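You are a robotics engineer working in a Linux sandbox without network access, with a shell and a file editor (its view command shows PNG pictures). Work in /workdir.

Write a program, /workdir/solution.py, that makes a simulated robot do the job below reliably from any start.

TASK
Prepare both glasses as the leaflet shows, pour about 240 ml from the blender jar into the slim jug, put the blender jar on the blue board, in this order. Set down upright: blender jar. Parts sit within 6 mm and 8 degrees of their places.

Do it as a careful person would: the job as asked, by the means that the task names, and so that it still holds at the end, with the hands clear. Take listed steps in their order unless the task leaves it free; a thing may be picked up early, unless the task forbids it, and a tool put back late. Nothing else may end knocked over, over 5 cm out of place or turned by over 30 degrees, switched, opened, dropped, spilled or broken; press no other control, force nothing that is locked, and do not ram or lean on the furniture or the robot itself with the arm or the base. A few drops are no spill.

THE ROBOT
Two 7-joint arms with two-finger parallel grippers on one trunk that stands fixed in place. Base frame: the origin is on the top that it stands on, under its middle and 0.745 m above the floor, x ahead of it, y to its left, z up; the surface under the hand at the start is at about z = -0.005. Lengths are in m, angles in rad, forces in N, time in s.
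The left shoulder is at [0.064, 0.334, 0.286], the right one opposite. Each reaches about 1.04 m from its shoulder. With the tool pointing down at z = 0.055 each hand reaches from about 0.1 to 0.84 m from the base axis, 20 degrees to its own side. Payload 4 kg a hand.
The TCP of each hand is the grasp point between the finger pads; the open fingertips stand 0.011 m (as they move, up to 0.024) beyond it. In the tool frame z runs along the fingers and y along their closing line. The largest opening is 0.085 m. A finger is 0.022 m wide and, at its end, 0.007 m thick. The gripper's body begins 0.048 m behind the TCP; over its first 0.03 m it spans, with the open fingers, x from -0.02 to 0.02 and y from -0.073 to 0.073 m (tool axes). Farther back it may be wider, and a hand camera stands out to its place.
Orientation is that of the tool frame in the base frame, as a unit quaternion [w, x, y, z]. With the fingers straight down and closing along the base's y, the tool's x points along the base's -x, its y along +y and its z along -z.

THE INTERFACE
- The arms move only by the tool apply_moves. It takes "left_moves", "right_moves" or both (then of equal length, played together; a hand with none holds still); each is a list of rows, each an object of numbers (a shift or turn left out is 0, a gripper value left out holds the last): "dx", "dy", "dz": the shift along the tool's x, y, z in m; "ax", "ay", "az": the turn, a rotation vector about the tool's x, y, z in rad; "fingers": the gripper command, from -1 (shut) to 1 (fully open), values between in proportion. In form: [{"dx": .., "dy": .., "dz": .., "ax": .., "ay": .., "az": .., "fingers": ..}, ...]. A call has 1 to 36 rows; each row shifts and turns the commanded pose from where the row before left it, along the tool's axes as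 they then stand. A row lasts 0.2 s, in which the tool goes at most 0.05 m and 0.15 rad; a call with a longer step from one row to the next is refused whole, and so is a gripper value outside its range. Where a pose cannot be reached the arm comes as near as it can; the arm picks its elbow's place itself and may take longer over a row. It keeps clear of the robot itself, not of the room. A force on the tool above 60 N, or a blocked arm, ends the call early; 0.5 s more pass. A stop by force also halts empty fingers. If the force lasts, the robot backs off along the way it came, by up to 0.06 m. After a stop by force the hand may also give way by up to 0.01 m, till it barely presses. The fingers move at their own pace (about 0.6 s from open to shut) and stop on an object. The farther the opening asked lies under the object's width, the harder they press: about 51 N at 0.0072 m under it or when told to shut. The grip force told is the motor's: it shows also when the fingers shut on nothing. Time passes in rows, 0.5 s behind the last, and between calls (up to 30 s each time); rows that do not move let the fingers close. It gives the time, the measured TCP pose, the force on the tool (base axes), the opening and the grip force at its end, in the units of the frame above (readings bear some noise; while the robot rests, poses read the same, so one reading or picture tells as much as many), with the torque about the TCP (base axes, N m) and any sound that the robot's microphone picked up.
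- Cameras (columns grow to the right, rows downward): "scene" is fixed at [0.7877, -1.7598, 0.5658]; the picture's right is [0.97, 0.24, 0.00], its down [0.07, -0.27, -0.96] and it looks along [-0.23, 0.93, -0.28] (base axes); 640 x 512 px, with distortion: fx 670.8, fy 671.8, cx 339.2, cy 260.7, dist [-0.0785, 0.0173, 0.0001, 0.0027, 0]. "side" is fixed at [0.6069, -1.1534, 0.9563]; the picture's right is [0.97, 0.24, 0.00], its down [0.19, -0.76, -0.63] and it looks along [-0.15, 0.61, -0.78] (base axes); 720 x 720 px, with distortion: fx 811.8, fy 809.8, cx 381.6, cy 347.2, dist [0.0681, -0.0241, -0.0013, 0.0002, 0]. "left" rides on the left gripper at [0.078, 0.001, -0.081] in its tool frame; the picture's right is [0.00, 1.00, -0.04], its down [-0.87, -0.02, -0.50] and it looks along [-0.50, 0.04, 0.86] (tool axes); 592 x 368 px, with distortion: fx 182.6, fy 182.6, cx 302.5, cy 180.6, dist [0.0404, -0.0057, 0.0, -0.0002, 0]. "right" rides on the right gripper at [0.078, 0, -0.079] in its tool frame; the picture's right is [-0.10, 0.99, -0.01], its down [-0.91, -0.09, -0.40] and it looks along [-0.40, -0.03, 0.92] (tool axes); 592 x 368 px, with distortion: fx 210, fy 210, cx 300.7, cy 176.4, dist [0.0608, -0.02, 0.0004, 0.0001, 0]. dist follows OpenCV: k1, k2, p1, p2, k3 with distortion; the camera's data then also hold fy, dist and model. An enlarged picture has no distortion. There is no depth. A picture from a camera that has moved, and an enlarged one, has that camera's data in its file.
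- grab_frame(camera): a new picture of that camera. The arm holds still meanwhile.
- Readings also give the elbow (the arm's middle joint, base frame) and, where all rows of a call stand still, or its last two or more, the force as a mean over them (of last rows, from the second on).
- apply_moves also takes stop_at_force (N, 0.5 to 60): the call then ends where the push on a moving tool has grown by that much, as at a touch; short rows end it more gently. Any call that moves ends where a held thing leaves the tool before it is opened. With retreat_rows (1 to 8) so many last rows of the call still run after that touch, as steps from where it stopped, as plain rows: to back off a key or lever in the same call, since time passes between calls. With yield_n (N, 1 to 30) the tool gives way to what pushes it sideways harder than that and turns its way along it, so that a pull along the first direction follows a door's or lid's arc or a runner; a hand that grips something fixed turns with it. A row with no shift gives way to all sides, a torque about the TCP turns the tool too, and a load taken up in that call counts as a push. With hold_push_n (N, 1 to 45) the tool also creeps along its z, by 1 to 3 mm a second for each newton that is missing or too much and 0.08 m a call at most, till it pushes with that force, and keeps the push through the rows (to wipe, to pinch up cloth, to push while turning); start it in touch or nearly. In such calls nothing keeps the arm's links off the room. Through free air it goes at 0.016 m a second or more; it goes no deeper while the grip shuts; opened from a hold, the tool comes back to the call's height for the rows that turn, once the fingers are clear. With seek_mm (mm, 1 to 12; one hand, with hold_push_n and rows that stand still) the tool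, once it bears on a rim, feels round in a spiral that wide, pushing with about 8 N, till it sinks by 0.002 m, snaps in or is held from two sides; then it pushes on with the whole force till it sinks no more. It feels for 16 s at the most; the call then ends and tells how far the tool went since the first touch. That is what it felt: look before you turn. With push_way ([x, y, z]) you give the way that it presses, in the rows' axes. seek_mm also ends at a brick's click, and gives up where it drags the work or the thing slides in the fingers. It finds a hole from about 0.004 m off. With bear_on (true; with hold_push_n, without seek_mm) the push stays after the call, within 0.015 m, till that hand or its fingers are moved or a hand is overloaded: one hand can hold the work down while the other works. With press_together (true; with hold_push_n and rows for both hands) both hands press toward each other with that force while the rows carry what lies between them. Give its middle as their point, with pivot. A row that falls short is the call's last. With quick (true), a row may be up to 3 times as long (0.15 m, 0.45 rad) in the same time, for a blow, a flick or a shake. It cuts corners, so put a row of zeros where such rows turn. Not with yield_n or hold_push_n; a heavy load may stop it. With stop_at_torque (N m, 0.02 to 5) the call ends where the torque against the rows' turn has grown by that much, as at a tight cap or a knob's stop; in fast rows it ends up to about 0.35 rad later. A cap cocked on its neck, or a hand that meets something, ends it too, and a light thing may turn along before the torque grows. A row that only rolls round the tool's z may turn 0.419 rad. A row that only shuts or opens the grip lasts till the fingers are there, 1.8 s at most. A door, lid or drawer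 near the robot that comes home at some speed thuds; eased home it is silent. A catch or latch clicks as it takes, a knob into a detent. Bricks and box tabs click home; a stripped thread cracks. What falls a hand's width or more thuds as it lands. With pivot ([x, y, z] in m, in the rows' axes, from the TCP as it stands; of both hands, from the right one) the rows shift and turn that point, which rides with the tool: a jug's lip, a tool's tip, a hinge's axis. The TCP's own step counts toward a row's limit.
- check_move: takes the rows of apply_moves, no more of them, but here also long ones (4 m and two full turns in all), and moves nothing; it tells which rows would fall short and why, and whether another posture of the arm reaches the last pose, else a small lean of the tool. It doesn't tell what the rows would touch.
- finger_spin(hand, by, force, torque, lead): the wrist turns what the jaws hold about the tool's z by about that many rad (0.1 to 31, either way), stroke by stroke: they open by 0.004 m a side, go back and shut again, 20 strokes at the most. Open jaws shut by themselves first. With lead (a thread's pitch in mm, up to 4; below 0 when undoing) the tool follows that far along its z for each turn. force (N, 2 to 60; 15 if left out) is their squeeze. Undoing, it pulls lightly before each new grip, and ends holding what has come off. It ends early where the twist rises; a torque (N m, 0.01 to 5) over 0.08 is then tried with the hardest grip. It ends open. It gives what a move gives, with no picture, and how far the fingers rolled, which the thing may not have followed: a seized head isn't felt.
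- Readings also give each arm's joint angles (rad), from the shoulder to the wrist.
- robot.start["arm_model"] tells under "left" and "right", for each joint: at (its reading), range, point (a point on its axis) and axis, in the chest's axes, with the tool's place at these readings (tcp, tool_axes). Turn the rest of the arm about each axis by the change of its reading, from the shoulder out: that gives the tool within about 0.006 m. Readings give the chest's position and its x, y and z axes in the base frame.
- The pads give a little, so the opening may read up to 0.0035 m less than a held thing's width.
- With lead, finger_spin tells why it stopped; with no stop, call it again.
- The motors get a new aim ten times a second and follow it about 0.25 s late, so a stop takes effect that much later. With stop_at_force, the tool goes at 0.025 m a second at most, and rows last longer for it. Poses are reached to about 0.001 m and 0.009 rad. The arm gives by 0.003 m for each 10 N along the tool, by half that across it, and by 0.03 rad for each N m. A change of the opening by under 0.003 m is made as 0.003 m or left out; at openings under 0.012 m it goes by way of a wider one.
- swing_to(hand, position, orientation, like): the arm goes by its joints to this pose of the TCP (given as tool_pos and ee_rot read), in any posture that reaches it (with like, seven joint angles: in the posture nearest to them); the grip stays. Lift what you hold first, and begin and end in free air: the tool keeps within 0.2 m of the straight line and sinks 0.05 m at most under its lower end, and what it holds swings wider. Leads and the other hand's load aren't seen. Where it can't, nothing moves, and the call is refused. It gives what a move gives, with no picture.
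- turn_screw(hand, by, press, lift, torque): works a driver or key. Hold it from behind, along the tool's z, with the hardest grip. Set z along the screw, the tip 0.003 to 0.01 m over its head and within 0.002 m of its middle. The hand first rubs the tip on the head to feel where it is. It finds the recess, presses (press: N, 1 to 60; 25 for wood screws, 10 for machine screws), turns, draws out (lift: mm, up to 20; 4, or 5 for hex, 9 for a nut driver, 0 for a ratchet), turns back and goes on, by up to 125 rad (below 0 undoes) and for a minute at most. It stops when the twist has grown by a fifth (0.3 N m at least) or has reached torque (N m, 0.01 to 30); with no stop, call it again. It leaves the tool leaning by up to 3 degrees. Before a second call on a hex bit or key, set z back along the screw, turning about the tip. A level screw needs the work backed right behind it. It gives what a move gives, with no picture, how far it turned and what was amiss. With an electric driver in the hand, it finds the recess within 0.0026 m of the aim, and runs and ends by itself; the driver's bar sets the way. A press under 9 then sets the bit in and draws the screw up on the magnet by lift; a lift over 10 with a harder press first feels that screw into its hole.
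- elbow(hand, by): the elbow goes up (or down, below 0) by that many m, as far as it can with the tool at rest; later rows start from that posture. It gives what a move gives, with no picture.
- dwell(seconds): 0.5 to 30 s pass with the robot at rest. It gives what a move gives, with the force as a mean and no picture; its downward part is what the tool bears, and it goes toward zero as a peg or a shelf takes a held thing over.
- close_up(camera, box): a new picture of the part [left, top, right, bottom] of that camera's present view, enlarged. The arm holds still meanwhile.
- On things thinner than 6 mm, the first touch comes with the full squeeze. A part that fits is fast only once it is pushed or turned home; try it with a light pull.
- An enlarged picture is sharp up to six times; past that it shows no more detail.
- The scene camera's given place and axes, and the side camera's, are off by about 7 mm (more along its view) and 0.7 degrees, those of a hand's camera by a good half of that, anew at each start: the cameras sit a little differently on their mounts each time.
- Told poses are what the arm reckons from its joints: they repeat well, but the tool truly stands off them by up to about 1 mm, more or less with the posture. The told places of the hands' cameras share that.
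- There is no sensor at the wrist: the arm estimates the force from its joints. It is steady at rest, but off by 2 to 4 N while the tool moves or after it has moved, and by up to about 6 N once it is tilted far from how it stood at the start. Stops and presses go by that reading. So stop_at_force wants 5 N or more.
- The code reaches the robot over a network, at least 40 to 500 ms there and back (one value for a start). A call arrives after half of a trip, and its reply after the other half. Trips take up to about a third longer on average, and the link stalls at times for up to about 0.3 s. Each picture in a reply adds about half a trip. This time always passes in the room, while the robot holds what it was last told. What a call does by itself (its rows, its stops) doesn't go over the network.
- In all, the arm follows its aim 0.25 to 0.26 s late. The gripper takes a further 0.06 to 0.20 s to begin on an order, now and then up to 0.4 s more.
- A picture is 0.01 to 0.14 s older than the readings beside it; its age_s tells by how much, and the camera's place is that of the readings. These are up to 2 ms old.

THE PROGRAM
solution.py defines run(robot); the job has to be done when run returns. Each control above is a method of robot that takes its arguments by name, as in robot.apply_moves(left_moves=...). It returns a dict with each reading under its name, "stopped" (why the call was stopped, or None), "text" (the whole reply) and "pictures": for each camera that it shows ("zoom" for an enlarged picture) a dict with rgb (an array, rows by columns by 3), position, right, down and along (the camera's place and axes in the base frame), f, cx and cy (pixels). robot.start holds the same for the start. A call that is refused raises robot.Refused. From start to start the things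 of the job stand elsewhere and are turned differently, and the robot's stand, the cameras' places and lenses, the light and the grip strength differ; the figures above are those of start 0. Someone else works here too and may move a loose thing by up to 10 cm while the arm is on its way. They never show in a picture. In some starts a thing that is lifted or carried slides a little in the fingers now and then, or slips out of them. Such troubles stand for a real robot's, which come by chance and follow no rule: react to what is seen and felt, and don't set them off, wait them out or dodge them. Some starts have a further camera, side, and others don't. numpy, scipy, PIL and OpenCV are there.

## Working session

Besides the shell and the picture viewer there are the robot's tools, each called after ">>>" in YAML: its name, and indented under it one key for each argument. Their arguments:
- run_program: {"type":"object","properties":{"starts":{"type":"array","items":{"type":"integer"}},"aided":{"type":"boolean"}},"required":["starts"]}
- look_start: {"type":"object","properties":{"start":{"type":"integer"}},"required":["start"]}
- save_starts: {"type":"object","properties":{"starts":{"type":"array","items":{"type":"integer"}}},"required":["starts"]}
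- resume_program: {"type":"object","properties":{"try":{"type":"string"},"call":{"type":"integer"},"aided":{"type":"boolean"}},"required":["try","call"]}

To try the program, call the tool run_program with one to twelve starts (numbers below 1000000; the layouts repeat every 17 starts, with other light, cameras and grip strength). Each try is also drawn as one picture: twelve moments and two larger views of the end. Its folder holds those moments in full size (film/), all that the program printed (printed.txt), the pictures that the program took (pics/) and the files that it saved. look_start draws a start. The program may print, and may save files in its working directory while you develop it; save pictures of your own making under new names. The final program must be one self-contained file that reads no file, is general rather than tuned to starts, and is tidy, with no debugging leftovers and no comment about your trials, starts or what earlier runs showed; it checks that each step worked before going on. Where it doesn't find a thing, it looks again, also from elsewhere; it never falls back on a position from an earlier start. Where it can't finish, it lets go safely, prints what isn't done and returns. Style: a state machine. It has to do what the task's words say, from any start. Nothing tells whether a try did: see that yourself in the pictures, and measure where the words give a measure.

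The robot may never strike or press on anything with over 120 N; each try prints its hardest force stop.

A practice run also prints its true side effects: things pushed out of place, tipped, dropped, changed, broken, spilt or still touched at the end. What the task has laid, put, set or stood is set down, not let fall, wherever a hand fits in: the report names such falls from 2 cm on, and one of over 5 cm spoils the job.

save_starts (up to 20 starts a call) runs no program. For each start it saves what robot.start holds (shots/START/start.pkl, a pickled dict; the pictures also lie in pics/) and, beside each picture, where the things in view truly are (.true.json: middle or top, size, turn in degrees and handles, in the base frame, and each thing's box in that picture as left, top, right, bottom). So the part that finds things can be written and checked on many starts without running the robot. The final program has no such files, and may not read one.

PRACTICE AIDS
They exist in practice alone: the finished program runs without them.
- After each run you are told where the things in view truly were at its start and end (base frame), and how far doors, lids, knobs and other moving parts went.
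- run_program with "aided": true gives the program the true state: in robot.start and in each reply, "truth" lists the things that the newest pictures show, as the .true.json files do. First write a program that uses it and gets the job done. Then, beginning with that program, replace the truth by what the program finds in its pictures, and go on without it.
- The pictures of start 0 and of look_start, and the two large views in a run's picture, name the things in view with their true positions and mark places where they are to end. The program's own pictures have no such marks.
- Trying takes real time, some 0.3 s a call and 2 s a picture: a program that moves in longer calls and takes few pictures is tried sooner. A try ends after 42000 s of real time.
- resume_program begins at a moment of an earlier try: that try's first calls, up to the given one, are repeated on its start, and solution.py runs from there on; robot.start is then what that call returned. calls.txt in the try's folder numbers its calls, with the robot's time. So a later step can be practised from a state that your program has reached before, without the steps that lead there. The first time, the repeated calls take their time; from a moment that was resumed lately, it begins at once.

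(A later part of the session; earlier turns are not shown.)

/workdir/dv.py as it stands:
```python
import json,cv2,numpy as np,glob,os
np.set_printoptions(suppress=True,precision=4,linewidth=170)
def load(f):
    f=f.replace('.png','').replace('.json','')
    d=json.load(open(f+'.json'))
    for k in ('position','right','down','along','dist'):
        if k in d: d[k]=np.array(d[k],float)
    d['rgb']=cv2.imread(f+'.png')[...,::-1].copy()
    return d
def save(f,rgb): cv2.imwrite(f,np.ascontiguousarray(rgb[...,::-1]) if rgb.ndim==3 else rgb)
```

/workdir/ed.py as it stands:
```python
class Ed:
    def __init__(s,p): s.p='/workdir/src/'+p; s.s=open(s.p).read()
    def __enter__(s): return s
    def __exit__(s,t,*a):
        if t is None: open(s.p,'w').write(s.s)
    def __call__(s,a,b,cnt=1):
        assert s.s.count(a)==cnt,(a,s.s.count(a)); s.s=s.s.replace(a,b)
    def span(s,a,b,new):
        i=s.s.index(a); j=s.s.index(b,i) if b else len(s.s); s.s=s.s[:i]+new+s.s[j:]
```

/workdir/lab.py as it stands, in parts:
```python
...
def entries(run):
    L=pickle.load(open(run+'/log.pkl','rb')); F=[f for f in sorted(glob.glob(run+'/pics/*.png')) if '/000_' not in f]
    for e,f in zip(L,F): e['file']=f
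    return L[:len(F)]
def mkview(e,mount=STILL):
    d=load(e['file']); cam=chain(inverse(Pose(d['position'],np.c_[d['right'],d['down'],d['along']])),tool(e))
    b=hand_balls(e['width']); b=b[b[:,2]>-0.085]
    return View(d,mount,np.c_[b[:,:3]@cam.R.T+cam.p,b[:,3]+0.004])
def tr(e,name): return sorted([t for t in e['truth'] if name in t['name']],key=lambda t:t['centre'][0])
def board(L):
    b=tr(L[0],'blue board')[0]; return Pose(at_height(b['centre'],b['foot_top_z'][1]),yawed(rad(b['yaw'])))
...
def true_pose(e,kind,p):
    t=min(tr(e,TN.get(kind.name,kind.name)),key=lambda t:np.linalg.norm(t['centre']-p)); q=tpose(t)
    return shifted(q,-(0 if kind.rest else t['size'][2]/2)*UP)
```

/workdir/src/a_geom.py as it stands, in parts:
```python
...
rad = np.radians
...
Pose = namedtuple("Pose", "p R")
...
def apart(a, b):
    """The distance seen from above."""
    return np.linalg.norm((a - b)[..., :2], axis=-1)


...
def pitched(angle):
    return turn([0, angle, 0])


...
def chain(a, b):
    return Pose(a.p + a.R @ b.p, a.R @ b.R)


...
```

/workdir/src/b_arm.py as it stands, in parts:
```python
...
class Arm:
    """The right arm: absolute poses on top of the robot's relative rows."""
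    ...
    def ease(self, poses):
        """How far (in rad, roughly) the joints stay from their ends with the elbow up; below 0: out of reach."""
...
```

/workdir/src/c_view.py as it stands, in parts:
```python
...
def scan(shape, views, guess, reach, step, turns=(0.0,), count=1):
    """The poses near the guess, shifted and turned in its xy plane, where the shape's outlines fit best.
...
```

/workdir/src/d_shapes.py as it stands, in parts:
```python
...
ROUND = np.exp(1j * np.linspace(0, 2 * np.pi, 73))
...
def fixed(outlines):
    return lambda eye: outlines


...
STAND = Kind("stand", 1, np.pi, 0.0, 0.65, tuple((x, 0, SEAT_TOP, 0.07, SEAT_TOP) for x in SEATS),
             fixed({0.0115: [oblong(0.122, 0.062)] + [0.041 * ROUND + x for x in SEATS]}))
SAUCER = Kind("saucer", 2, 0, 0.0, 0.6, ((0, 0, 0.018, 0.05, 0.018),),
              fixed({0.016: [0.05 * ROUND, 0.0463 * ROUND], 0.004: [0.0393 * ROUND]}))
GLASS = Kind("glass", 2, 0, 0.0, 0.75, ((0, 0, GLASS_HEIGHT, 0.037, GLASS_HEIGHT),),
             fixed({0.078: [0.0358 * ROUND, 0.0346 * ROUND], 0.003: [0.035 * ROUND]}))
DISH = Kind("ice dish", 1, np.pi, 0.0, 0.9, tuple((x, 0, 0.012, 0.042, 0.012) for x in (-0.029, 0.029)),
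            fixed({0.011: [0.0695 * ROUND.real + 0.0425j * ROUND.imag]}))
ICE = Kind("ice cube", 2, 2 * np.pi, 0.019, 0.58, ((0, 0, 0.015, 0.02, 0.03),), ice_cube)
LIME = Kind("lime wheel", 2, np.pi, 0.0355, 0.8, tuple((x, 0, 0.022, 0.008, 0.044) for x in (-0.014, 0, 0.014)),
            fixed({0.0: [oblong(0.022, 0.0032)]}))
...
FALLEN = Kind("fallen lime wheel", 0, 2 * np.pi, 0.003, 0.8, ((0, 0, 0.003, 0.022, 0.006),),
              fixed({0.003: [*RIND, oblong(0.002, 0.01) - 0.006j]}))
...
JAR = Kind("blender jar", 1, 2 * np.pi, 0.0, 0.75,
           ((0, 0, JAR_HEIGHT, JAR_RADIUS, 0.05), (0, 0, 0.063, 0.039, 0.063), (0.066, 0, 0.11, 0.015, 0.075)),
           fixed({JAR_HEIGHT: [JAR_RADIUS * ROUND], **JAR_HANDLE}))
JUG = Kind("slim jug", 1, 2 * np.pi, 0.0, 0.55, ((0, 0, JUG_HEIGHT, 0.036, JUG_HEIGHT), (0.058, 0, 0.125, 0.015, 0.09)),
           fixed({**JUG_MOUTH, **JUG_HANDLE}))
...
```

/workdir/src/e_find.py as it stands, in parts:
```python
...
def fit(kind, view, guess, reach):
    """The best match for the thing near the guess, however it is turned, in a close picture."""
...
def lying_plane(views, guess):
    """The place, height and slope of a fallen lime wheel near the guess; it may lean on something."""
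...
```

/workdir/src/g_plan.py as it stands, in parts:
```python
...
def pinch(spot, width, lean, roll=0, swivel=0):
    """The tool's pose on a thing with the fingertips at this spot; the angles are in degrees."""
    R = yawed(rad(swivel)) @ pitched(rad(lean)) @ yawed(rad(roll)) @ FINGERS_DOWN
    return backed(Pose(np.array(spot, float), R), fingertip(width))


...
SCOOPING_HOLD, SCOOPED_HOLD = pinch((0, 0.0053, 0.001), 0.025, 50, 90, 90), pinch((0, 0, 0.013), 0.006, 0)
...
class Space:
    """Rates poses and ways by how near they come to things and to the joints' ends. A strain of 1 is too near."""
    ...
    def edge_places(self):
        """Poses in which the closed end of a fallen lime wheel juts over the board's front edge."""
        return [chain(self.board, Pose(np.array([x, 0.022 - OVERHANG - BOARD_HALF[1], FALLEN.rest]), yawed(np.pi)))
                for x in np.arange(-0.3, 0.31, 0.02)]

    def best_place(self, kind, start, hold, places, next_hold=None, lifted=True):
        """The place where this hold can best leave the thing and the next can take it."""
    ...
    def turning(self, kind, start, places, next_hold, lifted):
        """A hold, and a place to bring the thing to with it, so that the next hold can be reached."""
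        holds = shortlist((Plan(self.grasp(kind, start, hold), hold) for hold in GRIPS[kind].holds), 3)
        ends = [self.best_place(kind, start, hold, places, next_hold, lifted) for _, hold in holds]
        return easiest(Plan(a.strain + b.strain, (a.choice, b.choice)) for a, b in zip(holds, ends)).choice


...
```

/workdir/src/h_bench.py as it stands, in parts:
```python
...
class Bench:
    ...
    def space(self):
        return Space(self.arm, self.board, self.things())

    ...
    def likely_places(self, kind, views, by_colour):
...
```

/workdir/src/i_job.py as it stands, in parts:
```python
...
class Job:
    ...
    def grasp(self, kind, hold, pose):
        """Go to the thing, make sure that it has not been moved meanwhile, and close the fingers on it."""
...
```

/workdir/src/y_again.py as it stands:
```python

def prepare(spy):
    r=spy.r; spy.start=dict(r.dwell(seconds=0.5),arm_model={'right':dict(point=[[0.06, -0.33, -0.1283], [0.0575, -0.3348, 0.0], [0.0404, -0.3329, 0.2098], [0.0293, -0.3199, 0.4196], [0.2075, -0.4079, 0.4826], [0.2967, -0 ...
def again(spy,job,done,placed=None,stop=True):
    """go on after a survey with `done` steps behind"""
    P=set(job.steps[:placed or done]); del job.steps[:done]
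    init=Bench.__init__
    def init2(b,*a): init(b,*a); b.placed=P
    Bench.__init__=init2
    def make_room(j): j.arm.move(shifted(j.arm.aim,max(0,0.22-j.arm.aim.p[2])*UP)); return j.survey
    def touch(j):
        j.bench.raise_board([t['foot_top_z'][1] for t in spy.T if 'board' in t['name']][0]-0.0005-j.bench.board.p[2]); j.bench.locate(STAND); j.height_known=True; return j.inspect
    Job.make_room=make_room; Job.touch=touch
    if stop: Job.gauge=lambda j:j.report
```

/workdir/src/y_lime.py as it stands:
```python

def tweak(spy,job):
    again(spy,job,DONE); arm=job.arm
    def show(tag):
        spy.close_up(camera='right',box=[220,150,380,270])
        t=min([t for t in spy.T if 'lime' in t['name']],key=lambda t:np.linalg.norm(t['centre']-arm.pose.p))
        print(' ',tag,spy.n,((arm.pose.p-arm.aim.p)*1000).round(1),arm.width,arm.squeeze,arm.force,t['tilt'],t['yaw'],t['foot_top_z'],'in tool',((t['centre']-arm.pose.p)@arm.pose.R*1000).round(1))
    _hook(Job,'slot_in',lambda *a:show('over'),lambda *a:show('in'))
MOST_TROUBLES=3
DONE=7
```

>>> resume_program:
  try: "041_start204"
  call: 207
  aided: true

```text
start 204: the program ran to its end; ended at 2279 s after 720 calls; force stops 0; side effects: none; picture: runs/042_start204/film.png
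truly, at the start (base frame, m): teak glass stand middle [0.495, -0.567, 0.015], turned -46.0 degrees; steel glass saucer middle [0.329, -0.613, 0.016], turned 149.0 degrees; juice glass middle [0.404, -0.371, 0.046], turned -48.0 degrees; big ice cube middle [0.431, -0.733, 0.026], turned 97.0 degrees; lime wheel middle [0.266, -0.385, 0.043], turned -136.0 degrees; steel glass saucer middle [0.242, -0.499, 0.016], turned 26.0 degrees; juice glass middle [0.576, -0.788, 0.046], turned -6.0 degrees; big ice cube middle [0.502, -0.741, 0.026], turned 24.0 degrees; lime wheel middle [0.312, -0.34, 0.043], turned -136.0 degrees; blender jar middle [0.702, -0.659, 0.064], turned 172.0 degrees; slim jug middle [0.622, -0.522, 0.075], turned 143.0 degrees; blue board middle [0.481, -0.581, 0.001], turned -46.0 degrees; basket middle [0.441, 0.072, 0.01], turned 134.0 degrees; napkin middle [0.29, -0.076, 0.01], its own corners [[0.307, -0.128, -0.004], [0.215, -0.087, 0.018], [0.233, -0.087, 0.009], [0.383, -0.077, -0.004]], 29% lying open; juice leaflet middle [0.642, -0.266, 0.128], turned -38.0 degrees
truly, at the end (base frame, m): teak glass stand middle [0.495, -0.567, 0.015], turned -46.0 degrees; steel glass saucer middle [0.538, -0.611, 0.028], turned 120.0 degrees; juice glass middle [0.451, -0.521, 0.062], turned -93.0 degrees; big ice cube middle [0.452, -0.522, 0.042], turned -46.0 degrees; lime wheel middle [0.443, -0.487, 0.097], turned 104.0 degrees; steel glass saucer middle [0.452, -0.522, 0.028], turned -3.0 degrees; juice glass middle [0.537, -0.611, 0.062], turned 69.0 degrees; big ice cube middle [0.535, -0.611, 0.042], turned -45.0 degrees; lime wheel middle [0.252, -0.296, 0.005], turned -21.0 degrees; blender jar middle [0.702, -0.659, 0.064],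 turned 172.0 degrees; slim jug middle [0.622, -0.522, 0.075], turned 143.0 degrees; blue board middle [0.481, -0.581, 0.001], turned -46.0 degrees; oval ice dish middle [0.467, -0.735, 0.013], turned -5.0 degrees; small steel cup middle [0.289, -0.363, 0.027], turned -46.0 degrees; juice leaflet middle [0.642, -0.266, 0.128], turned -38.0 degrees; coffee filter leaflet middle [0.235, 0.408, 0.128], turned -46.0 degrees
truly, parts that move: yellow sweet box right front ear turns from 90 (shut) to 0 (open) degrees: -0 at the start, -0 to -0 on the way, -0 at the end; yellow sweet box inner wall turns from 90 (shut) to 0 (open) degrees: 0 at the start, 0 to 0 on the way, 0 at the end
```

```bash
cd /workdir && head -60 runs/042_start204/printed.txt | cut -c1-170
```

```text
SURVEY 1 t516 lime wheel1
   20 z0 0.0065 by -0.0005 [0.007]
   20 survey stand:1 blender jar:1 ice dish:2 slim jug:2 lime wheel:27 glass:2 lime wheel:2 ice cube:2 saucer:1 ice cube:2 glass:0 saucer:2
   20 z0 0.0065 by 0.0000 [0.007]
   24 fit stand 0.99 [3.1 0.7] 0 true[-1.9  0.1  0.5] y-0 t0
   26 fit glass 1.27 [-3.2 -1. ] -0 true[0.1 0.4 0. ] y0 t0
FETCH 26 t575 lime wheel1
   28 fit lime wheel 0.32 [-6.4 -0.3] 90 true[  9.1  18.7 -37. ] y-65 t81
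   36 fit fallen lime wheel 0.54 [ 1.4 -1.7] -105 true[-12.9 -73.3  -2.5] y115 t81
   44 fit fallen lime wheel 0.35 [4.5 7.2] -79 true[31.2 42.7 78.8] y-132 t0
   52 fit fallen lime wheel 0.07 [ 4.8 -3.9] 100 true[   7.2 -132.7   64.7] y48 t0
   60 fit fallen lime wheel 0.38 [1.3 0.7] 100 true[-39.3 -54.7  48. ] y42 t0
   76 survey stand:1 blender jar:1 ice dish:2 slim jug:2 lime wheel:25 glass:2 lime wheel:2 ice cube:3 saucer:1 ice cube:1 glass:1 saucer:1
   80 fit lime wheel 0.31 [-5.3 -0.3] -89 true[  8.7  18.3 -37. ] y-66 t81
   82 fit lime wheel 0.65 [20.3 -8.9] -30 true[-8.3  6.1 55. ] y-0 t0
   84 fit lime wheel 0.00 [-20.5 -21.1] 7 true[83.  10.1 55. ] y-38 t0
   92 fit fallen lime wheel 0.53 [ 1.5 -0.5] -82 true[-23.2 -69.6   0.4] y106 t81
   100 fit fallen lime wheel 0.36 [ -7.7 -17. ] 81 true[39.3 27.9 73.2] y72 t0
   108 fit fallen lime wheel 0.20 [ 0.8 -1. ] -145 true[-63.6  45.7  69.8] y-67 t0
   116 fit fallen lime wheel 0.34 [2.2 4.1] -80 true[20.  36.8 84.4] y-133 t0
   132 survey stand:1 blender jar:1 ice dish:2 slim jug:2 lime wheel:27 glass:2 lime wheel:2 ice cube:2 saucer:1 ice cube:1 glass:0 saucer:1
   136 fit lime wheel 0.32 [-6.6  1.6] -90 true[  8.8  18.7 -37. ] y-66 t81
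   138 fit lime wheel 0.31 [20.6 -9. ] -30 true[-19.9   6.   55. ] y-0 t0
   140 fit lime wheel 0.00 [-20.5 -21.1] 7 true[91.   7.1 55. ] y-38 t0
   148 fit fallen lime wheel 0.54 [-1.4  0.6] 85 true[ -6.3 -72.1 -11. ] y119 t81
   158 fit fallen lime wheel 0.35 [ 2.5 -0. ] 99 true[-51.3 -48.8  64.5] y46 t0
   166 fit fallen lime wheel 0.07 [-1.4 -5.9] -50 true[ 80.4 111.6  44.2] y-163 t0
   174 fit fallen lime wheel 0.33 [-1.  -2.1] -78 true[26.8 42.1 58.6] y-134 t0
fetch: no lime wheel is found
RECOVER 174 t927 lime wheel1
   192 survey stand:1 blender jar:1 ice dish:2 slim jug:2 lime wheel:26 glass:1 lime wheel:2 ice cube:3 saucer:0 ice cube:1 glass:1 saucer:1
   196 fit glass 1.28 [-0.7 -0.5] -0 true[0.2 0.1 0. ] y-0 t0
FETCH 196 t984 lime wheel1
   198 fit lime wheel 0.31 [-6.6 -2. ] 90 true[  8.6  18.6 -37. ] y-65 t81
   200 fit lime wheel 0.64 [ 20.7 -14.2] -30 true[-6.1 -5.9 55. ] y-0 t0
   202 fit lime wheel 0.00 [-20.5 -21.1] 7 true[88.2 15.6 55. ] y-38 t0
   214 fit fallen lime wheel 0.35 [-5.  -1.7] 11 true[-86.9 -62.6  49.7] y-79 t0
   222 fit fallen lime wheel 0.17 [ 0.4 -1. ] -138 true[-55.2  59.8  61.8] y-76 t0
   230 fit fallen lime wheel 0.41 [0.8 0.7] -81 true[ 68.2 -15.4  60.1] y-130 t0
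   238 fit fallen lime wheel 0.38 [3.3 4.4] 98 true[-31.7 -55.   62.8] y46 t0
   254 survey stand:1 blender jar:1 ice dish:2 slim jug:2 lime wheel:26 glass:2 lime wheel:2 ice cube:3 saucer:1 ice cube:1 glass:1 saucer:1
   256 fit lime wheel 0.33 [-5.   3.2] -89 true[  9.4  18.1 -37. ] y-66 t81
   260 fit lime wheel 0.19 [ 20.3 -13.5] -32 true[-20.1   4.7  55. ] y2 t0
   262 fit lime wheel 0.00 [-20.6 -21.2] 7 true[88.9  5.4 55. ] y-38 t0
   270 fit fallen lime wheel 0.54 [ 1.5 -0.6] -94 true[ -7.7 -73.7  -0.6] y118 t81
   278 fit fallen lime wheel 0.39 [4.  3.6] -81 true[-11.   18.1  98.8] y-127 t0
   286 fit fallen lime wheel 0.18 [ 0.2 -1. ] -136 true[-52.   64.1  62.9] y-73 t0
   294 fit fallen lime wheel 0.41 [1.  4.3] 100 true[-33.8  46.7  82. ] y45 t0
   310 survey stand:1 blender jar:1 ice dish:2 slim jug:2 lime wheel:27 glass:1 lime wheel:2 ice cube:2 saucer:1 ice cube:2 glass:0 saucer:2
   312 fit lime wheel 0.34 [-6.6 -0.1] -90 true[  8.5  18.6 -37. ] y-66 t81
   316 fit lime wheel 0.45 [ 19.7 -11.4] -30 true[-14.6  -5.   55. ] y-1 t0
   318 fit lime wheel 0.00 [-20.5 -21.1] 7 true[93.8 12.7 55. ] y-38 t0
   326 fit fallen lime wheel 0.56 [ 3.9 -2.8] 65 true[-15.2 -71.8 -11.6] y111 t81
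   334 fit fallen lime wheel 0.06 [0.1 2.3] 100 true[  62.2 -119.9   55.2] y57 t0
   346 fit fallen lime wheel 0.36 [2.7 2.2] 100 true[-59.  -19.8  38.8] y57 t0
   354 fit fallen lime wheel 0.37 [ 2.2 -1.2] -82 true[-12.5  17.3  94.8] y-127 t0
fetch: no lime wheel is found
RECOVER 354 t1388 lime wheel1
   372 survey stand:1 blender jar:1 ice dish:2 slim jug:2 lime wheel:27 glass:1 lime wheel:2 ice cube:3 saucer:1 ice cube:1 glass:1 saucer:1
   376 fit glass 1.24 [-0.7 -0.5] -0 true[0.2 0.3 0. ] y-0 t0
```

```bash
cd /workdir && cat > tmp/e1.py <<'EOF'
from ed import Ed
with Ed('h_bench.py') as e:
    e("""        self.loose[FALLEN] = self.likely_places(FALLEN, views, False)[:1] + self.likely_places(FALLEN, views, True)[:3]
""", "")
    e("""        for kind in (JAR, SAUCER, DISH, GLASS, JUG, LIME, ICE):
""", """        self.loose[FALLEN] = self.likely_places(FALLEN, views, False)[:1] + self.likely_places(FALLEN, views, True)[:3]
        for kind in (JAR, SAUCER, DISH, GLASS, JUG, LIME, ICE):
""")
EOF
PYTHONPATH=. python tmp/e1.py && sed -i 's/^MOST_TROUBLES=3/MOST_TROUBLES=1/' src/y_lime.py && ./build.sh src/x_spy.py src/y_again.py src/y_lime.py
```

```text
(no output)
```

>>> resume_program:
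  try: "041_start204"
  call: 207
  aided: true

```text
start 204: the program ran to its end; ended at 746 s after 102 calls; force stops 0; side effects: none; picture: runs/043_start204/film.png
truly, at the start (base frame, m): teak glass stand middle [0.495, -0.567, 0.015], turned -46.0 degrees; steel glass saucer middle [0.329, -0.613, 0.016], turned 149.0 degrees; juice glass middle [0.404, -0.371, 0.046], turned -48.0 degrees; big ice cube middle [0.431, -0.733, 0.026], turned 97.0 degrees; lime wheel middle [0.266, -0.385, 0.043], turned -136.0 degrees; steel glass saucer middle [0.242, -0.499, 0.016], turned 26.0 degrees; juice glass middle [0.576, -0.788, 0.046], turned -6.0 degrees; big ice cube middle [0.502, -0.741, 0.026], turned 24.0 degrees; lime wheel middle [0.312, -0.34, 0.043], turned -136.0 degrees; blender jar middle [0.702, -0.659, 0.064], turned 172.0 degrees; slim jug middle [0.622, -0.522, 0.075], turned 143.0 degrees; blue board middle [0.481, -0.581, 0.001], turned -46.0 degrees; basket middle [0.441, 0.072, 0.01], turned 134.0 degrees; napkin middle [0.29, -0.076, 0.01], its own corners [[0.307, -0.128, -0.004], [0.215, -0.087, 0.018], [0.233, -0.087, 0.009], [0.383, -0.077, -0.004]], 29% lying open; juice leaflet middle [0.642, -0.266, 0.128], turned -38.0 degrees
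truly, at the end (base frame, m): teak glass stand middle [0.495, -0.567, 0.015], turned -46.0 degrees; steel glass saucer middle [0.538, -0.611, 0.028], turned 120.0 degrees; juice glass middle [0.451, -0.521, 0.062], turned -93.0 degrees; big ice cube middle [0.452, -0.522, 0.042], turned -46.0 degrees; lime wheel middle [0.443, -0.487, 0.097], turned 104.0 degrees; steel glass saucer middle [0.452, -0.522, 0.028], turned -3.0 degrees; juice glass middle [0.537, -0.611, 0.062], turned 69.0 degrees; big ice cube middle [0.535, -0.611, 0.042], turned -45.0 degrees; lime wheel middle [0.252, -0.296, 0.005], turned -21.0 degrees; blender jar middle [0.702, -0.659, 0.064], turned 172.0 degrees; slim jug middle [0.622, -0.522, 0.075], turned 143.0 degrees; blue board middle [0.481, -0.581, 0.001], turned -46.0 degrees; oval ice dish middle [0.467, -0.735, 0.013], turned -5.0 degrees; small steel cup middle [0.289, -0.363, 0.027], turned -46.0 degrees; juice leaflet middle [0.642, -0.266, 0.128], turned -38.0 degrees; coffee filter leaflet middle [0.235, 0.408, 0.128], turned -46.0 degrees
truly, parts that move: yellow sweet box right front ear turns from 90 (shut) to 0 (open) degrees: -0 at the start, -0 to -0 on the way, -0 at the end
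```

```bash
cd /workdir && head -60 runs/043_start204/printed.txt | cut -c1-170; cat pick.py
```

```text
SURVEY 1 t516 lime wheel1
   20 z0 0.0060 by -0.0010 [0.007]
   20 survey stand:1 blender jar:1 ice dish:2 slim jug:2 lime wheel:26 glass:2 saucer:1 saucer:2 ice cube:2 lime wheel:2 glass:0 ice cube:2
   20 z0 0.0065 by 0.0005 [0.007]
   24 fit stand 0.89 [0.4 0.9] -0 true[ 0.6 -0.2  0.5] y-0 t0
   26 fit glass 1.39 [-0.7 -1.5] -0 true[0.2 0.5 0. ] y0 t0
FETCH 26 t572 lime wheel1
   28 fit lime wheel 0.30 [-7.5  9.8] 90 true[ -2.3  17.6 -37. ] y-65 t81
   38 fit fallen lime wheel 0.46 [-5.8  5.8] 105 true[  61.1 -171.1  110.5] y-136 t0
   46 fit fallen lime wheel 1.24 [-1.  -0.7] -157 true[-1.6 -1.6  0.9] y-177 t81
SHIFT_FALLEN 46 t618 lime wheel1
   48 fit fallen lime wheel 1.20 [0.1 0.9] -0 true[-1.7 -2.5  0.9] y-177 t81
shift_fallen: the arm fell short
RECOVER 50 t631 lime wheel1
   68 survey stand:1 blender jar:0 ice dish:2 slim jug:2 lime wheel:27 glass:2 saucer:1 saucer:2 ice cube:2 lime wheel:2 glass:1 ice cube:2
   72 fit glass 1.38 [-0.9 -0.3] -0 true[0.2 0.6 0. ] y-0 t0
FETCH 72 t683 lime wheel1
   74 fit lime wheel 0.31 [-7.8  1. ] 90 true[  9.4  17.6 -37. ] y-65 t81
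   76 fit lime wheel 0.64 [ 20.  -12.4] -30 true[-8.   4.2 55. ] y-0 t0
   78 fit lime wheel 0.00 [-9.  13.3] 7 true[ 65.7 -20.2  55. ] y-38 t0
   86 fit fallen lime wheel 0.48 [-8.3  2.7] 135 true[  65.1 -176.1   99.6] y-136 t0
   94 fit fallen lime wheel 1.21 [-1.3 -0.6] -157 true[-2.3 -1.3  2. ] y-176 t81
SHIFT_FALLEN 94 t730 lime wheel1
   96 fit fallen lime wheel 1.16 [0.3 0.9] 2 true[-2.8 -2.1  2. ] y-178 t81
shift_fallen: the arm fell short
GIVE_UP 98 t742 lime wheel1
WITHDRAW 98 t742 lime wheel1
Not done: the right lime wheel is not in its place; the left lime wheel is not in its place; the left ice cube is not in its place; the right ice cube is not in its place
END saucer true[-0.2  0.3  0. ] y-0 t0 true[-0.5  0.4  0. ] y-0 t0
END glass true[-1.7  0.3 -0.5] y0 t0 true[-1.2 -0.4 -0.5] y-0 t0
END ice cube true[-0.2  0.3  0. ] y0 t0 true[-2.6 -1.8  0. ] y1 t0
END lime wheel true[ 1.5  0.1 -0.5] y0 t0 true[-160.7   93.6   -0.5] y-60 t0
END [('jug', 0, 0.075), ('jar', 0, 0.064)]
FIN 99 746.1 35.024580456
                                                                                                                                                                          
import sys,glob,cv2,numpy as np
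r=sys.argv[1]; F=[f for f in sorted(glob.glob('runs/'+r+'/pics/*.png'),key=lambda f:int(f.split('/')[-1].split('_')[0])) if '/000_' not in f]
K=[int(a) for a in sys.argv[3:]]; cols=int(sys.argv[2]); w=1400//cols; h=w*3//4
W=np.zeros((h*-(-len(K)//cols),w*cols,3),np.uint8)
for i,k in enumerate(K):
    im=cv2.imread(F[k]); s=min(w/im.shape[1],h/im.shape[0]); im=cv2.resize(im,None,fx=s,fy=s,interpolation=cv2.INTER_AREA)[:h,:w]
    cv2.putText(im,str(k),(4,20),0,0.7,(0,255,255),2); W[i//cols*h:i//cols*h+im.shape[0],i%cols*w:i%cols*w+im.shape[1]]=im
cv2.imwrite('tmp/pick.png',W)
```

```bash
cd /workdir && cat lab.py | head -60; ls runs/043_start204/pics/*.png | wc -l; python - <<'EOF'
import pickle
L=pickle.load(open('/workdir/runs/043_start204/log.pkl','rb'))
for i,e in enumerate(L):
    if 38<e['n']<50: print(i,e['n'],e['tag'],e['pos'],e['guess'] and e['guess'][0], e['joints'])
EOF
```

```text
import glob,pickle,time,sys
for f in sorted(glob.glob('/workdir/src/[a-w]_*.py')): exec(compile(open(f).read(),f,'exec'))
from dv import load,save
def tool(e):
    w,x,y,z=e['rot']; return Pose(np.array(e['pos']),Rotation.from_quat([x,y,z,w]).as_matrix())
def entries(run):
    L=pickle.load(open(run+'/log.pkl','rb')); F=[f for f in sorted(glob.glob(run+'/pics/*.png')) if '/000_' not in f]
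    for e,f in zip(L,F): e['file']=f
    return L[:len(F)]
def mkview(e,mount=STILL):
    d=load(e['file']); cam=chain(inverse(Pose(d['position'],np.c_[d['right'],d['down'],d['along']])),tool(e))
    b=hand_balls(e['width']); b=b[b[:,2]>-0.085]
    return View(d,mount,np.c_[b[:,:3]@cam.R.T+cam.p,b[:,3]+0.004])
def tr(e,name): return sorted([t for t in e['truth'] if name in t['name']],key=lambda t:t['centre'][0])
def board(L):
    b=tr(L[0],'blue board')[0]; return Pose(at_height(b['centre'],b['foot_top_z'][1]),yawed(rad(b['yaw'])))
RUNS=sorted(glob.glob('runs/012_*')+glob.glob('runs/018_*'))
def mounted(run):
    import os
    f='tmp/'+run.split('/')[1]+'.mount'; L=entries(run)
    if not os.path.exists(f): pickle.dump(tuple(camera_mount([mkview(e) for e in L if e['tag']=='survey'][:6],board(L))),open(f,'wb'))
    return L,Pose(*pickle.load(open(f,'rb')))
def sheet(f,ims,cols):
    h=max(i.shape[0] for i in ims); w=max(i.shape[1] for i in ims); W=np.zeros((h*-(-len(ims)//cols),w*cols,3),np.uint8)
    for k,i in enumerate(ims): W[k//cols*h:k//cols*h+i.shape[0],k%cols*w:k%cols*w+i.shape[1]]=np.clip(i if i.ndim==3 else i[...,None],0,255)
    save(f,W)
def tpose(t,z0=None):
    a=rad(t['yaw']); c=np.array(t['centre'])-{'blender jar':0.0205,'slim jug':0.0195}.get(t['name'],0)*toward(a)
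    return Pose(c if z0 is None else at_height(c,z0),yawed(a))
def target(e,v,name):
    T=tr(e,name); h,w=v.rgb.shape[:2]
    return min(T,key=lambda t:np.linalg.norm(v.project(np.array(t['centre']))-[w/2,h/2]))

KN={k.name:k for k in (STAND,SAUCER,GLASS,DISH,ICE,LIME,JAR,JUG)}
TN={'stand':'teak','glass':'juice glass','ice dish':'dish'}
def true_pose(e,kind,p):
    t=min(tr(e,TN.get(kind.name,kind.name)),key=lambda t:np.linalg.norm(t['centre']-p)); q=tpose(t)
    return shifted(q,-(0 if kind.rest else t['size'][2]/2)*UP)
46
17 40 fetch [0.2581, -0.2751, 0.2112] fallen lime wheel [0.696, -0.11, 0.309, 2.302, 0.113, 0.979, -2.117]
18 42 fetch [0.3074, -0.3458, 0.1939] fallen lime wheel [0.375, 0.185, 0.939, 2.215, -0.464, 1.101, 2.545]
19 44 fetch [0.276, -0.3054, 0.2023] fallen lime wheel [0.628, -0.019, 0.777, 2.281, -0.195, 0.995, 2.243]
20 46 fetch [0.2433, -0.2493, 0.1946] fallen lime wheel [0.796, 0.058, -0.037, 2.29, 0.316, 1.037, -2.429]
21 48 shift_fallen [0.2456, -0.2824, 0.0755] fallen lime wheel [-0.215, 0.499, -0.901, 2.527, 0.93, 0.644, -1.915]
```

```bash
cd /workdir && python pick.py 043_start204 3 17 19 21
```

```text
(no output)
```

View /workdir/tmp/pick.png

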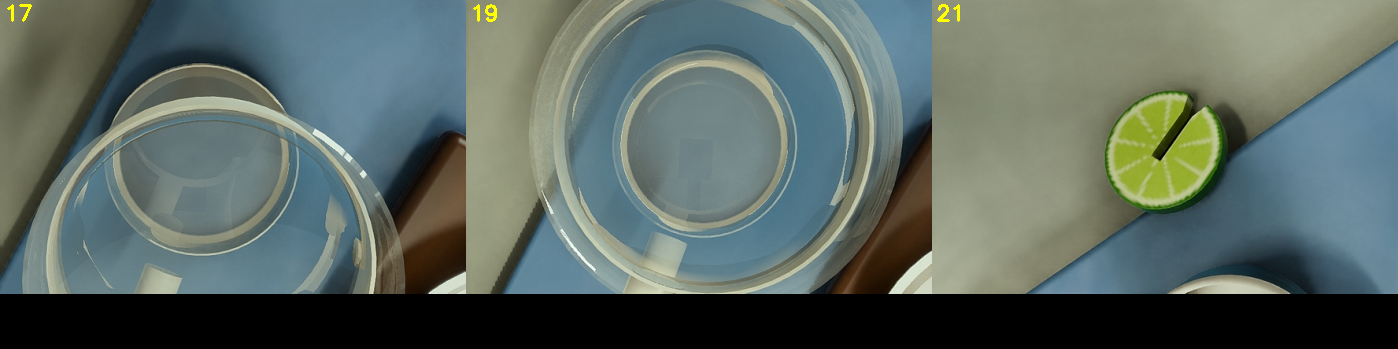

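```bash
cd /workdir && cat > t38.py <<'EOF'
from lab import *
class R: start=pickle.load(open('shots/0/start.pkl','rb'))
arm=Arm(R)
run='runs/043_start204'
L=pickle.load(open(run+'/log.pkl','rb')); F=[f for f in sorted(glob.glob(run+'/pics/*.png'),key=lambda f:int(f.split('/')[-1].split('_')[0])) if '/000_' not in f]
print(len(L),len(F))
for e,f in zip(L,F[len(F)-len(L):]): e['file']=f
m=Pose(*L[20]['mount']); V=[mkview(L[i],m) for i in (17,18,19,20)]
B=board(L[5:])
g=lying_plane(V[:3],Pose(np.array([0.25,-0.295,0.009]),B.R)); lime,sc=fit(FALLEN,V[3],g,0.02); print(lime,sc)
things=[(k,true_pose(L[20],k,p)) for k,p in ((STAND,B.p),(JAR,B.p),(JUG,B.p),(DISH,B.p))]
sp=Space(arm,B,things)
for lean in (-50,-40,-20,0,20,40,50):
    for roll in (0,180):
        h=pinch((-0.0075 * np.sign(lean), 0, 0.011 * np.sin(rad(abs(lean))) - 0.0025), 0.044, lean, roll)
        t=chain(lime,h); pl=sp.best_place(FALLEN,lime,h,sp.edge_places(),SCOOPING_HOLD)
        print(lean,roll,'ease %.2f strain %.2f'%(arm.ease([t]),sp.grasp(FALLEN,lime,h)),t.R[:,2].round(2),'place %.2f'%pl.strain)
EOF
python t38.py
```

```text
43 46
Pose(p=array([ 0.2504, -0.2973,  0.0028]), R=array([[-0.8483, -0.4016, -0.3452],
       [ 0.31  , -0.9051,  0.2911],
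       [-0.4293,  0.1399,  0.8922]])) 1.1434824
-50 0 ease 0.18 strain 0.30 [-0.43  0.05 -0.9 ] place 0.71
-50 180 ease 0.10 strain 0.53 [-0.43  0.05 -0.9 ] place 8.19
-40 0 ease 0.04 strain 0.76 [-0.28 -0.02 -0.96] place 1.02
-40 180 ease 0.04 strain 0.76 [-0.28 -0.02 -0.96] place 7.45
-20 0 ease -0.28 strain 6.36 [ 0.03 -0.17 -0.99] place 3.75
-20 180 ease -0.28 strain 6.36 [ 0.03 -0.17 -0.99] place 8.15
0 0 ease -0.72 strain 118.86 [ 0.35 -0.29 -0.89] place 8.20
0 180 ease -0.72 strain 118.86 [ 0.35 -0.29 -0.89] place 10.18
20 0 ease -0.35 strain 11.73 [ 0.61 -0.38 -0.69] place 9.71
20 180 ease -0.35 strain 11.73 [ 0.61 -0.38 -0.69] place 11.92
40 0 ease -0.11 strain 3.02 [ 0.81 -0.42 -0.41] place 16.04
40 180 ease -0.11 strain 3.02 [ 0.81 -0.42 -0.41] place 16.04
50 0 ease 0.02 strain 1.31 [ 0.87 -0.42 -0.24] place 14.34
50 180 ease 0.02 strain 1.31 [ 0.87 -0.42 -0.24] place 12.18
```

```bash
cd /workdir && cat > tmp/e1.py <<'EOF'
from ed import Ed
with Ed('i_job.py') as e:
    e("""        hold, place = space.turning(FALLEN, lime,""", """        # It turns freely about the line of its cut once it is pinched, so its slope across that line is left out.
        lime = Pose(lime.p, lime.R @ pitched(np.arctan2(lime.R[2, 0], lime.R[2, 2])))
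        hold, place = space.turning(FALLEN, lime,""")
EOF
PYTHONPATH=. python tmp/e1.py && ./build.sh src/x_spy.py src/y_again.py src/y_lime.py
```

```text
(no output)
```

>>> resume_program:
  try: "041_start204"
  call: 207
  aided: true

```text
start 204: the program ran to its end; ended at 771 s after 112 calls; force stops 0; side effects: none; picture: runs/044_start204/film.png
truly, at the start (base frame, m): teak glass stand middle [0.495, -0.567, 0.015], turned -46.0 degrees; steel glass saucer middle [0.329, -0.613, 0.016], turned 149.0 degrees; juice glass middle [0.404, -0.371, 0.046], turned -48.0 degrees; big ice cube middle [0.431, -0.733, 0.026], turned 97.0 degrees; lime wheel middle [0.266, -0.385, 0.043], turned -136.0 degrees; steel glass saucer middle [0.242, -0.499, 0.016], turned 26.0 degrees; juice glass middle [0.576, -0.788, 0.046], turned -6.0 degrees; big ice cube middle [0.502, -0.741, 0.026], turned 24.0 degrees; lime wheel middle [0.312, -0.34, 0.043], turned -136.0 degrees; blender jar middle [0.702, -0.659, 0.064], turned 172.0 degrees; slim jug middle [0.622, -0.522, 0.075], turned 143.0 degrees; blue board middle [0.481, -0.581, 0.001], turned -46.0 degrees; basket middle [0.441, 0.072, 0.01], turned 134.0 degrees; napkin middle [0.29, -0.076, 0.01], its own corners [[0.307, -0.128, -0.004], [0.215, -0.087, 0.018], [0.233, -0.087, 0.009], [0.383, -0.077, -0.004]], 29% lying open; juice leaflet middle [0.642, -0.266, 0.128], turned -38.0 degrees
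truly, at the end (base frame, m): teak glass stand middle [0.495, -0.567, 0.015], turned -46.0 degrees; steel glass saucer middle [0.538, -0.611, 0.028], turned 120.0 degrees; juice glass middle [0.451, -0.521, 0.062], turned -93.0 degrees; big ice cube middle [0.452, -0.522, 0.042], turned -46.0 degrees; lime wheel middle [0.443, -0.487, 0.097], turned 104.0 degrees; steel glass saucer middle [0.452, -0.522, 0.028], turned -3.0 degrees; juice glass middle [0.537, -0.611, 0.062], turned 69.0 degrees; big ice cube middle [0.535, -0.611, 0.042], turned -45.0 degrees; lime wheel middle [0.57, -0.62, 0.097], turned -16.0 degrees; blender jar middle [0.702, -0.659, 0.064], turned 172.0 degrees; slim jug middle [0.622, -0.522, 0.075], turned 143.0 degrees; blue board middle [0.481, -0.581, 0.001], turned -46.0 degrees; oval ice dish middle [0.467, -0.735, 0.013], turned -5.0 degrees; small steel cup middle [0.295, -0.367, 0.027], turned -40.0 degrees; juice leaflet middle [0.642, -0.266, 0.128], turned -38.0 degrees; mango sweet middle [0.837, -0.571, 0.041], turned 136.0 degrees
truly, parts that move: yellow sweet box right front ear turns from 90 (shut) to 0 (open) degrees: -0 at the start, -0 to -0 on the way, -0 at the end
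```

```bash
cd /workdir && head -70 runs/044_start204/printed.txt | cut -c1-170
```

```text
SURVEY 1 t516 lime wheel1
   20 z0 0.0056 by -0.0014 [0.007]
   20 survey stand:1 blender jar:1 ice dish:2 slim jug:2 lime wheel:27 glass:2 ice cube:2 saucer:1 saucer:2 ice cube:2 lime wheel:2 glass:0
   20 z0 0.0065 by 0.0009 [0.007]
   24 fit stand 0.83 [0.2 1.2] -0 true[ 0.9 -0.3  0.5] y-0 t0
   26 fit glass 1.40 [-0.5 -1.6] -0 true[0.2 0.6 0. ] y-0 t0
FETCH 26 t572 lime wheel1
   28 fit lime wheel 0.31 [-7.3 -0.7] -89 true[  9.   17.8 -37. ] y-66 t81
   38 fit fallen lime wheel 0.51 [-2.7  8.4] 79 true[ 127.9 -150.5   78.5] y-109 t0
   46 fit fallen lime wheel 1.22 [-1.1 -0.9] -157 true[-2.4 -1.4  2. ] y-177 t81
SHIFT_FALLEN 46 t617 lime wheel1
   48 fit fallen lime wheel 0.50 [0.2 1.2] 13 true[-2.2 -2.2  2.7] y170 t81
   56 fit fallen lime wheel 1.23 [1.6 0.1] 1 true[-2.1 -1.4  1.9] y-176 t81
   59 grasp b-20 s0 f0 w 0.0435 50.5 F [ 0.4 -0.4  4.8] true[-0.4 -1.8  1.2] y-177 t82 j3 0.1
   61 carry b-20 s0 f0 w 0.0432 50.7 F [ 0.4 -0.3  1.2] true[-0.5 -1.   0.5] y180 t91 j3 0.3
   62 short 5.9
   62 lower b-20 s0 f0 w 0.0432 51.1 F [-0.1  0.4  2.7] true[-0.3 -0.5  3.6] y180 t91 j3 0.3
SCOOP 64 t672 lime wheel1
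   72 fit fallen lime wheel 1.19 [ 0.5 -0.7] -1 true[-0.8  0.1  5.5] y179 t90
   79 short 10.3
   79 lower b0 s0 f0 w 0.006 85.4 F [-0.7  0.1  0.6] true[ 1.4  0.4 -1.5] y0 t2 j3 0.9
FETCH 81 t710 lime wheel1
   85 fit lime wheel 1.64 [1.2 2. ] -0 true[ 0.7 -0.6  5.9] y1 t0
   85 strain 0.27
   87 fit lime wheel 1.15 [1.1 1.8] 1 true[-1.8 -1.2  5.9] y-0 t0
   89 grasp b-5 s0 f0 w 0.006 89.9 F [-0.9  0.2  0.3] true[-0.8  0.6  5. ] y0 t0 j3 -0.3
PLACE 89 t729 lime wheel1
   91 carry b-5 s0 f0 w 0.006 90.2 F [-1.8 -0.2  0.2] true[-1.  -0.2  5.3] y-0 t0 j3 -0.5
  over 92 [-0.2  0.7  0.7] 0.006 90.2 [-1.8 -0.2  0.2] 0 -16.0 [0.122, 0.168] in tool [ 0.6 -0.2 27.6]
   94 slot_in b-5 s0 f0 w 0.006 90.4 F [ 0.3 -0.1  1. ] true[-0.3 -0.1  4.8] y-0 t0 j3 -0.5
  in 95 [-0.5  0.6  0.2] 0.006 90.4 [ 0.3 -0.1  1. ] 0 -16.0 [0.078, 0.124] in tool [-0.2 -0.1 28.1]
   99 fit glass 1.36 [-0.7 -1.9] -0 true[0.5 0.9 0. ] y-0 t0
   99 fit lime wheel 1.49 [ 0.2 -0.1] 1 true[-0.2  0.9 -0. ] y-1 t0
   103 fit glass 1.37 [0.2 0.4] -0 true[-0.9 -0.1 -0. ] y-0 t0
   103 fit lime wheel 1.33 [-0.  -0.3] -0 true[ 0.7  0.2 -0. ] y0 t0
   105 fit glass 1.37 [-0.7 -1.8] -0 true[0.4 0.8 0. ] y-0 t0
   105 fit lime wheel 1.51 [ 0.2 -0. ] 1 true[-0.2  0.7  0. ] y-1 t0
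   107 fit glass 1.33 [-0.   0.4] -0 true[-0.8 -0.1  0. ] y-0 t0
   107 fit ice cube 0.98 [ 1.2 -0.2] -0 true[-0.5  0.1  0.5] y0 t0
   109 fit glass 1.36 [-0.7 -1.8] -0 true[0.4 0.7 0. ] y-0 t0
   109 fit ice cube 0.93 [-1.1 -1. ] 1 true[0.1 0.3 0.5] y0 t0
Not done: the jug is seen to hold 0 ml instead of 240; the blender jar is not seen to stand on the board
END saucer true[-0.2  0.3  0. ] y-0 t0 true[-0.5  0.4  0. ] y-0 t0
END glass true[-1.7  0.3 -0.5] y0 t0 true[-1.2 -0.4 -0.5] y-0 t0
END ice cube true[-0.2  0.3  0. ] y0 t0 true[-2.6 -1.8  0. ] y1 t0
END lime wheel true[ 1.5  0.1 -0.5] y0 t0 true[-2.   0.7 -0.5] y0 t0
END [('jar', 0, 0.064), ('jug', 0, 0.075)]
FIN 109 770.8 25.096830879
                                                                                                                                                                          
```

```bash
cd /workdir && python - <<'EOF'
import pickle,glob,json,numpy as np
L=pickle.load(open('/workdir/runs/044_start204/log.pkl','rb'))
print([(i+3,e['n']) for i,e in enumerate(L) if e['n']>60])
for s in range(17):
    T={}
    for f in glob.glob(f'shots/{s}/pics/*.true.json'):
        J=json.load(open(f)); J=J if isinstance(J,list) else J.get('things',J)
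        for t in J: T[t['name']]=t
    b=T['blue board']; a=np.radians(b['yaw'])
    o=[]
    for n in ('small steel cup','blender jar','slim jug','oval ice dish','teak glass stand'):
        if n in T:
            z=complex(*(np.subtract(T[n]['centre'],b['centre'])[:2]))*np.exp(-1j*a); o.append('%s %.2f %.2f'%(n[-4:],z.real,z.imag))
    print(s,*o, T.get('small steel cup',{}).get('size'))
EOF
```

```text
[(29, 66), (30, 68), (31, 70), (32, 72), (33, 85), (34, 87), (35, 92), (36, 95), (37, 99), (38, 103), (39, 105), (40, 107), (41, 109)]
0  jar 0.21 0.10  jug 0.06 0.14 tand -0.00 0.02 None
1  jar 0.22 0.12  jug 0.06 0.13 tand 0.02 0.03 None
2  jar 0.22 0.12  jug 0.04 0.14 tand 0.01 0.02 None
3  jar 0.21 0.11  jug 0.05 0.14 tand -0.00 0.02 None
4  cup -0.29 0.02  jar 0.22 0.12  jug 0.06 0.14 dish 0.07 -0.12 tand -0.02 0.01 [0.066, 0.066, 0.04]
5  jar 0.23 0.10  jug 0.06 0.14 tand -0.00 0.02 None
6  cup -0.29 0.01  jar 0.21 0.12  jug 0.05 0.13 tand -0.01 0.03 [0.062, 0.062, 0.04]
7  jar 0.22 0.13  jug 0.04 0.14 tand 0.01 0.03 None
8  jar 0.23 0.11  jug 0.04 0.14 tand 0.00 0.03 None
9  jar 0.20 0.12  jug 0.06 0.15 tand 0.00 0.02 None
10  cup -0.29 0.02  jar 0.22 0.11  jug 0.05 0.13 tand 0.01 0.01 [0.064, 0.064, 0.04]
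11  cup -0.29 0.02  jar 0.21 0.12  jug 0.07 0.14 tand 0.01 0.01 [0.065, 0.065, 0.042]
12  cup -0.29 0.02  jar 0.22 0.10  jug 0.06 0.15 tand -0.01 0.03 [0.061, 0.061, 0.039]
13  jar 0.21 0.12  jug 0.06 0.14 dish 0.09 -0.15 tand -0.01 0.04 None
14  cup -0.29 0.01  jar 0.23 0.12  jug 0.05 0.13 tand 0.01 0.01 [0.066, 0.066, 0.039]
15  jar 0.21 0.12  jug 0.06 0.14 tand -0.00 0.01 None
16  cup -0.29 0.01  jar 0.22 0.11  jug 0.06 0.14 tand 0.00 0.02 [0.062, 0.062, 0.038]
```

```bash
cd /workdir && python pick.py 044_start204 3 29 32 34 35 36 37
```

```text
(no output)
```

View /workdir/tmp/pick.png

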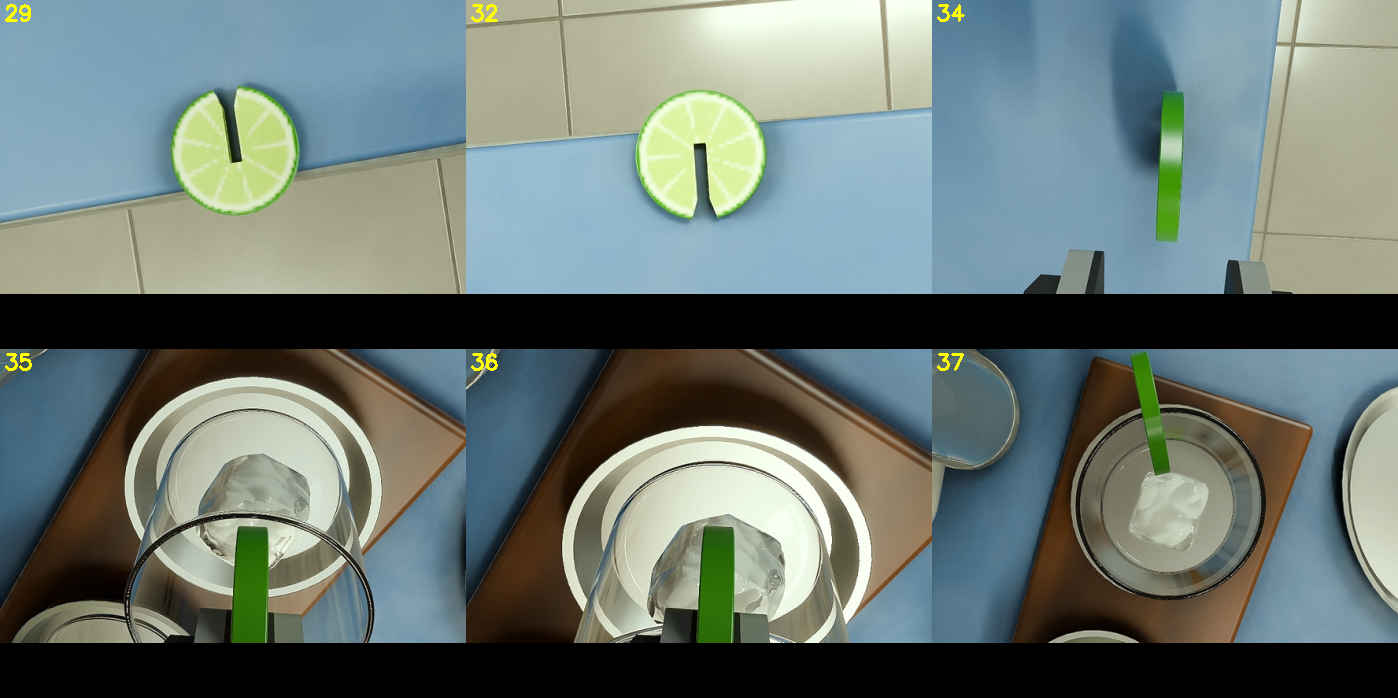

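```bash
cd /workdir && cat > t39.py <<'EOF'
from lab import *
SH={'top':fixed({0.039:[0.031*ROUND]}),'two':fixed({0.039:[0.031*ROUND],0.003:[0.027*ROUND]})}
for run in sorted(glob.glob('runs/041_*')+glob.glob('runs/027_*')):
    L=entries(run); S=[e for e in L if e['tag']=='survey' and e['kw'].get('camera')=='right'][1:9]
    m=Pose(*L[-1]['mount']); V=[mkview(e,m) for e in S]; B=board(S[-1:]); c=tr(S[-1],'steel cup')[0]
    o=[]
    for n,sh in SH.items():
        M=scan(sh,V,B,0.42,0.002,[0.0],4); o.append(n+' '+' '.join('%.2f@%.0f'%(s,1000*apart(p.p,np.array(c['centre']))) for p,s in M))
    print(run[5:],c['size'],*o,sep=' | ')
EOF
python t39.py
```

```text
027_start10 | [0.064, 0.064, 0.04] | top 0.73@460 0.61@259 0.58@2 0.57@404 | two 0.52@364 0.46@505 0.45@243 0.44@179
027_start12 | [0.061, 0.061, 0.039] | top 0.73@504 0.68@1 0.67@450 0.54@600 | two 0.53@346 0.47@1 0.45@339 0.45@275
027_start23 | [0.062, 0.062, 0.04] | top 0.76@493 0.67@2 0.65@437 0.62@150 | two 0.47@263 0.47@413 0.45@151 0.44@2
027_start26 | [0.062, 0.062, 0.04] | top 0.77@2 0.72@406 0.63@460 0.60@246 | two 0.55@2 0.51@245 0.45@343 0.45@137
027_start7 | [0.059, 0.059, 0.039] | top 0.75@387 0.63@601 0.59@439 0.58@1 | two 0.46@1 0.46@230 0.43@375 0.42@395
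027_start8 | [0.06, 0.06, 0.043] | top 0.73@408 0.72@1 0.58@467 0.56@257 | two 0.51@0 0.46@222 0.46@257 0.46@483
041_start204 | [0.066, 0.066, 0.04] | top 0.76@446 0.72@392 0.71@2 0.68@254 | two 0.47@2 0.46@389 0.46@247 0.44@359
041_start205 | [0.062, 0.062, 0.04] | top 0.78@1 0.77@512 0.69@459 0.57@233 | two 0.58@1 0.45@393 0.44@641 0.44@361
041_start206 | [0.065, 0.065, 0.037] | top 0.71@521 0.66@466 0.64@2 0.58@245 | two 0.44@240 0.43@469 0.43@388 0.42@355
041_start207 | [0.06, 0.06, 0.04] | top 0.75@381 0.74@435 0.62@136 0.61@1 | two 0.49@136 0.46@230 0.44@346 0.43@319
041_start208 | [0.066, 0.066, 0.04] | top 0.78@523 0.68@467 0.61@628 0.61@3 | two 0.54@339 0.47@153 0.46@388 0.45@258
041_start209 | [0.058, 0.058, 0.039] | top 0.59@617 0.59@496 0.54@143 0.54@442 | two 0.49@385 0.45@144 0.45@255 0.44@232
041_start210 | [0.062, 0.062, 0.04] | top 0.83@493 0.77@1 0.69@427 0.62@667 | two 0.55@1 0.50@248 0.49@413 0.44@338
041_start211 | [0.059, 0.059, 0.039] | top 0.74@386 0.58@640 0.58@600 0.58@235 | two 0.46@382 0.45@234 0.45@229 0.43@133
```

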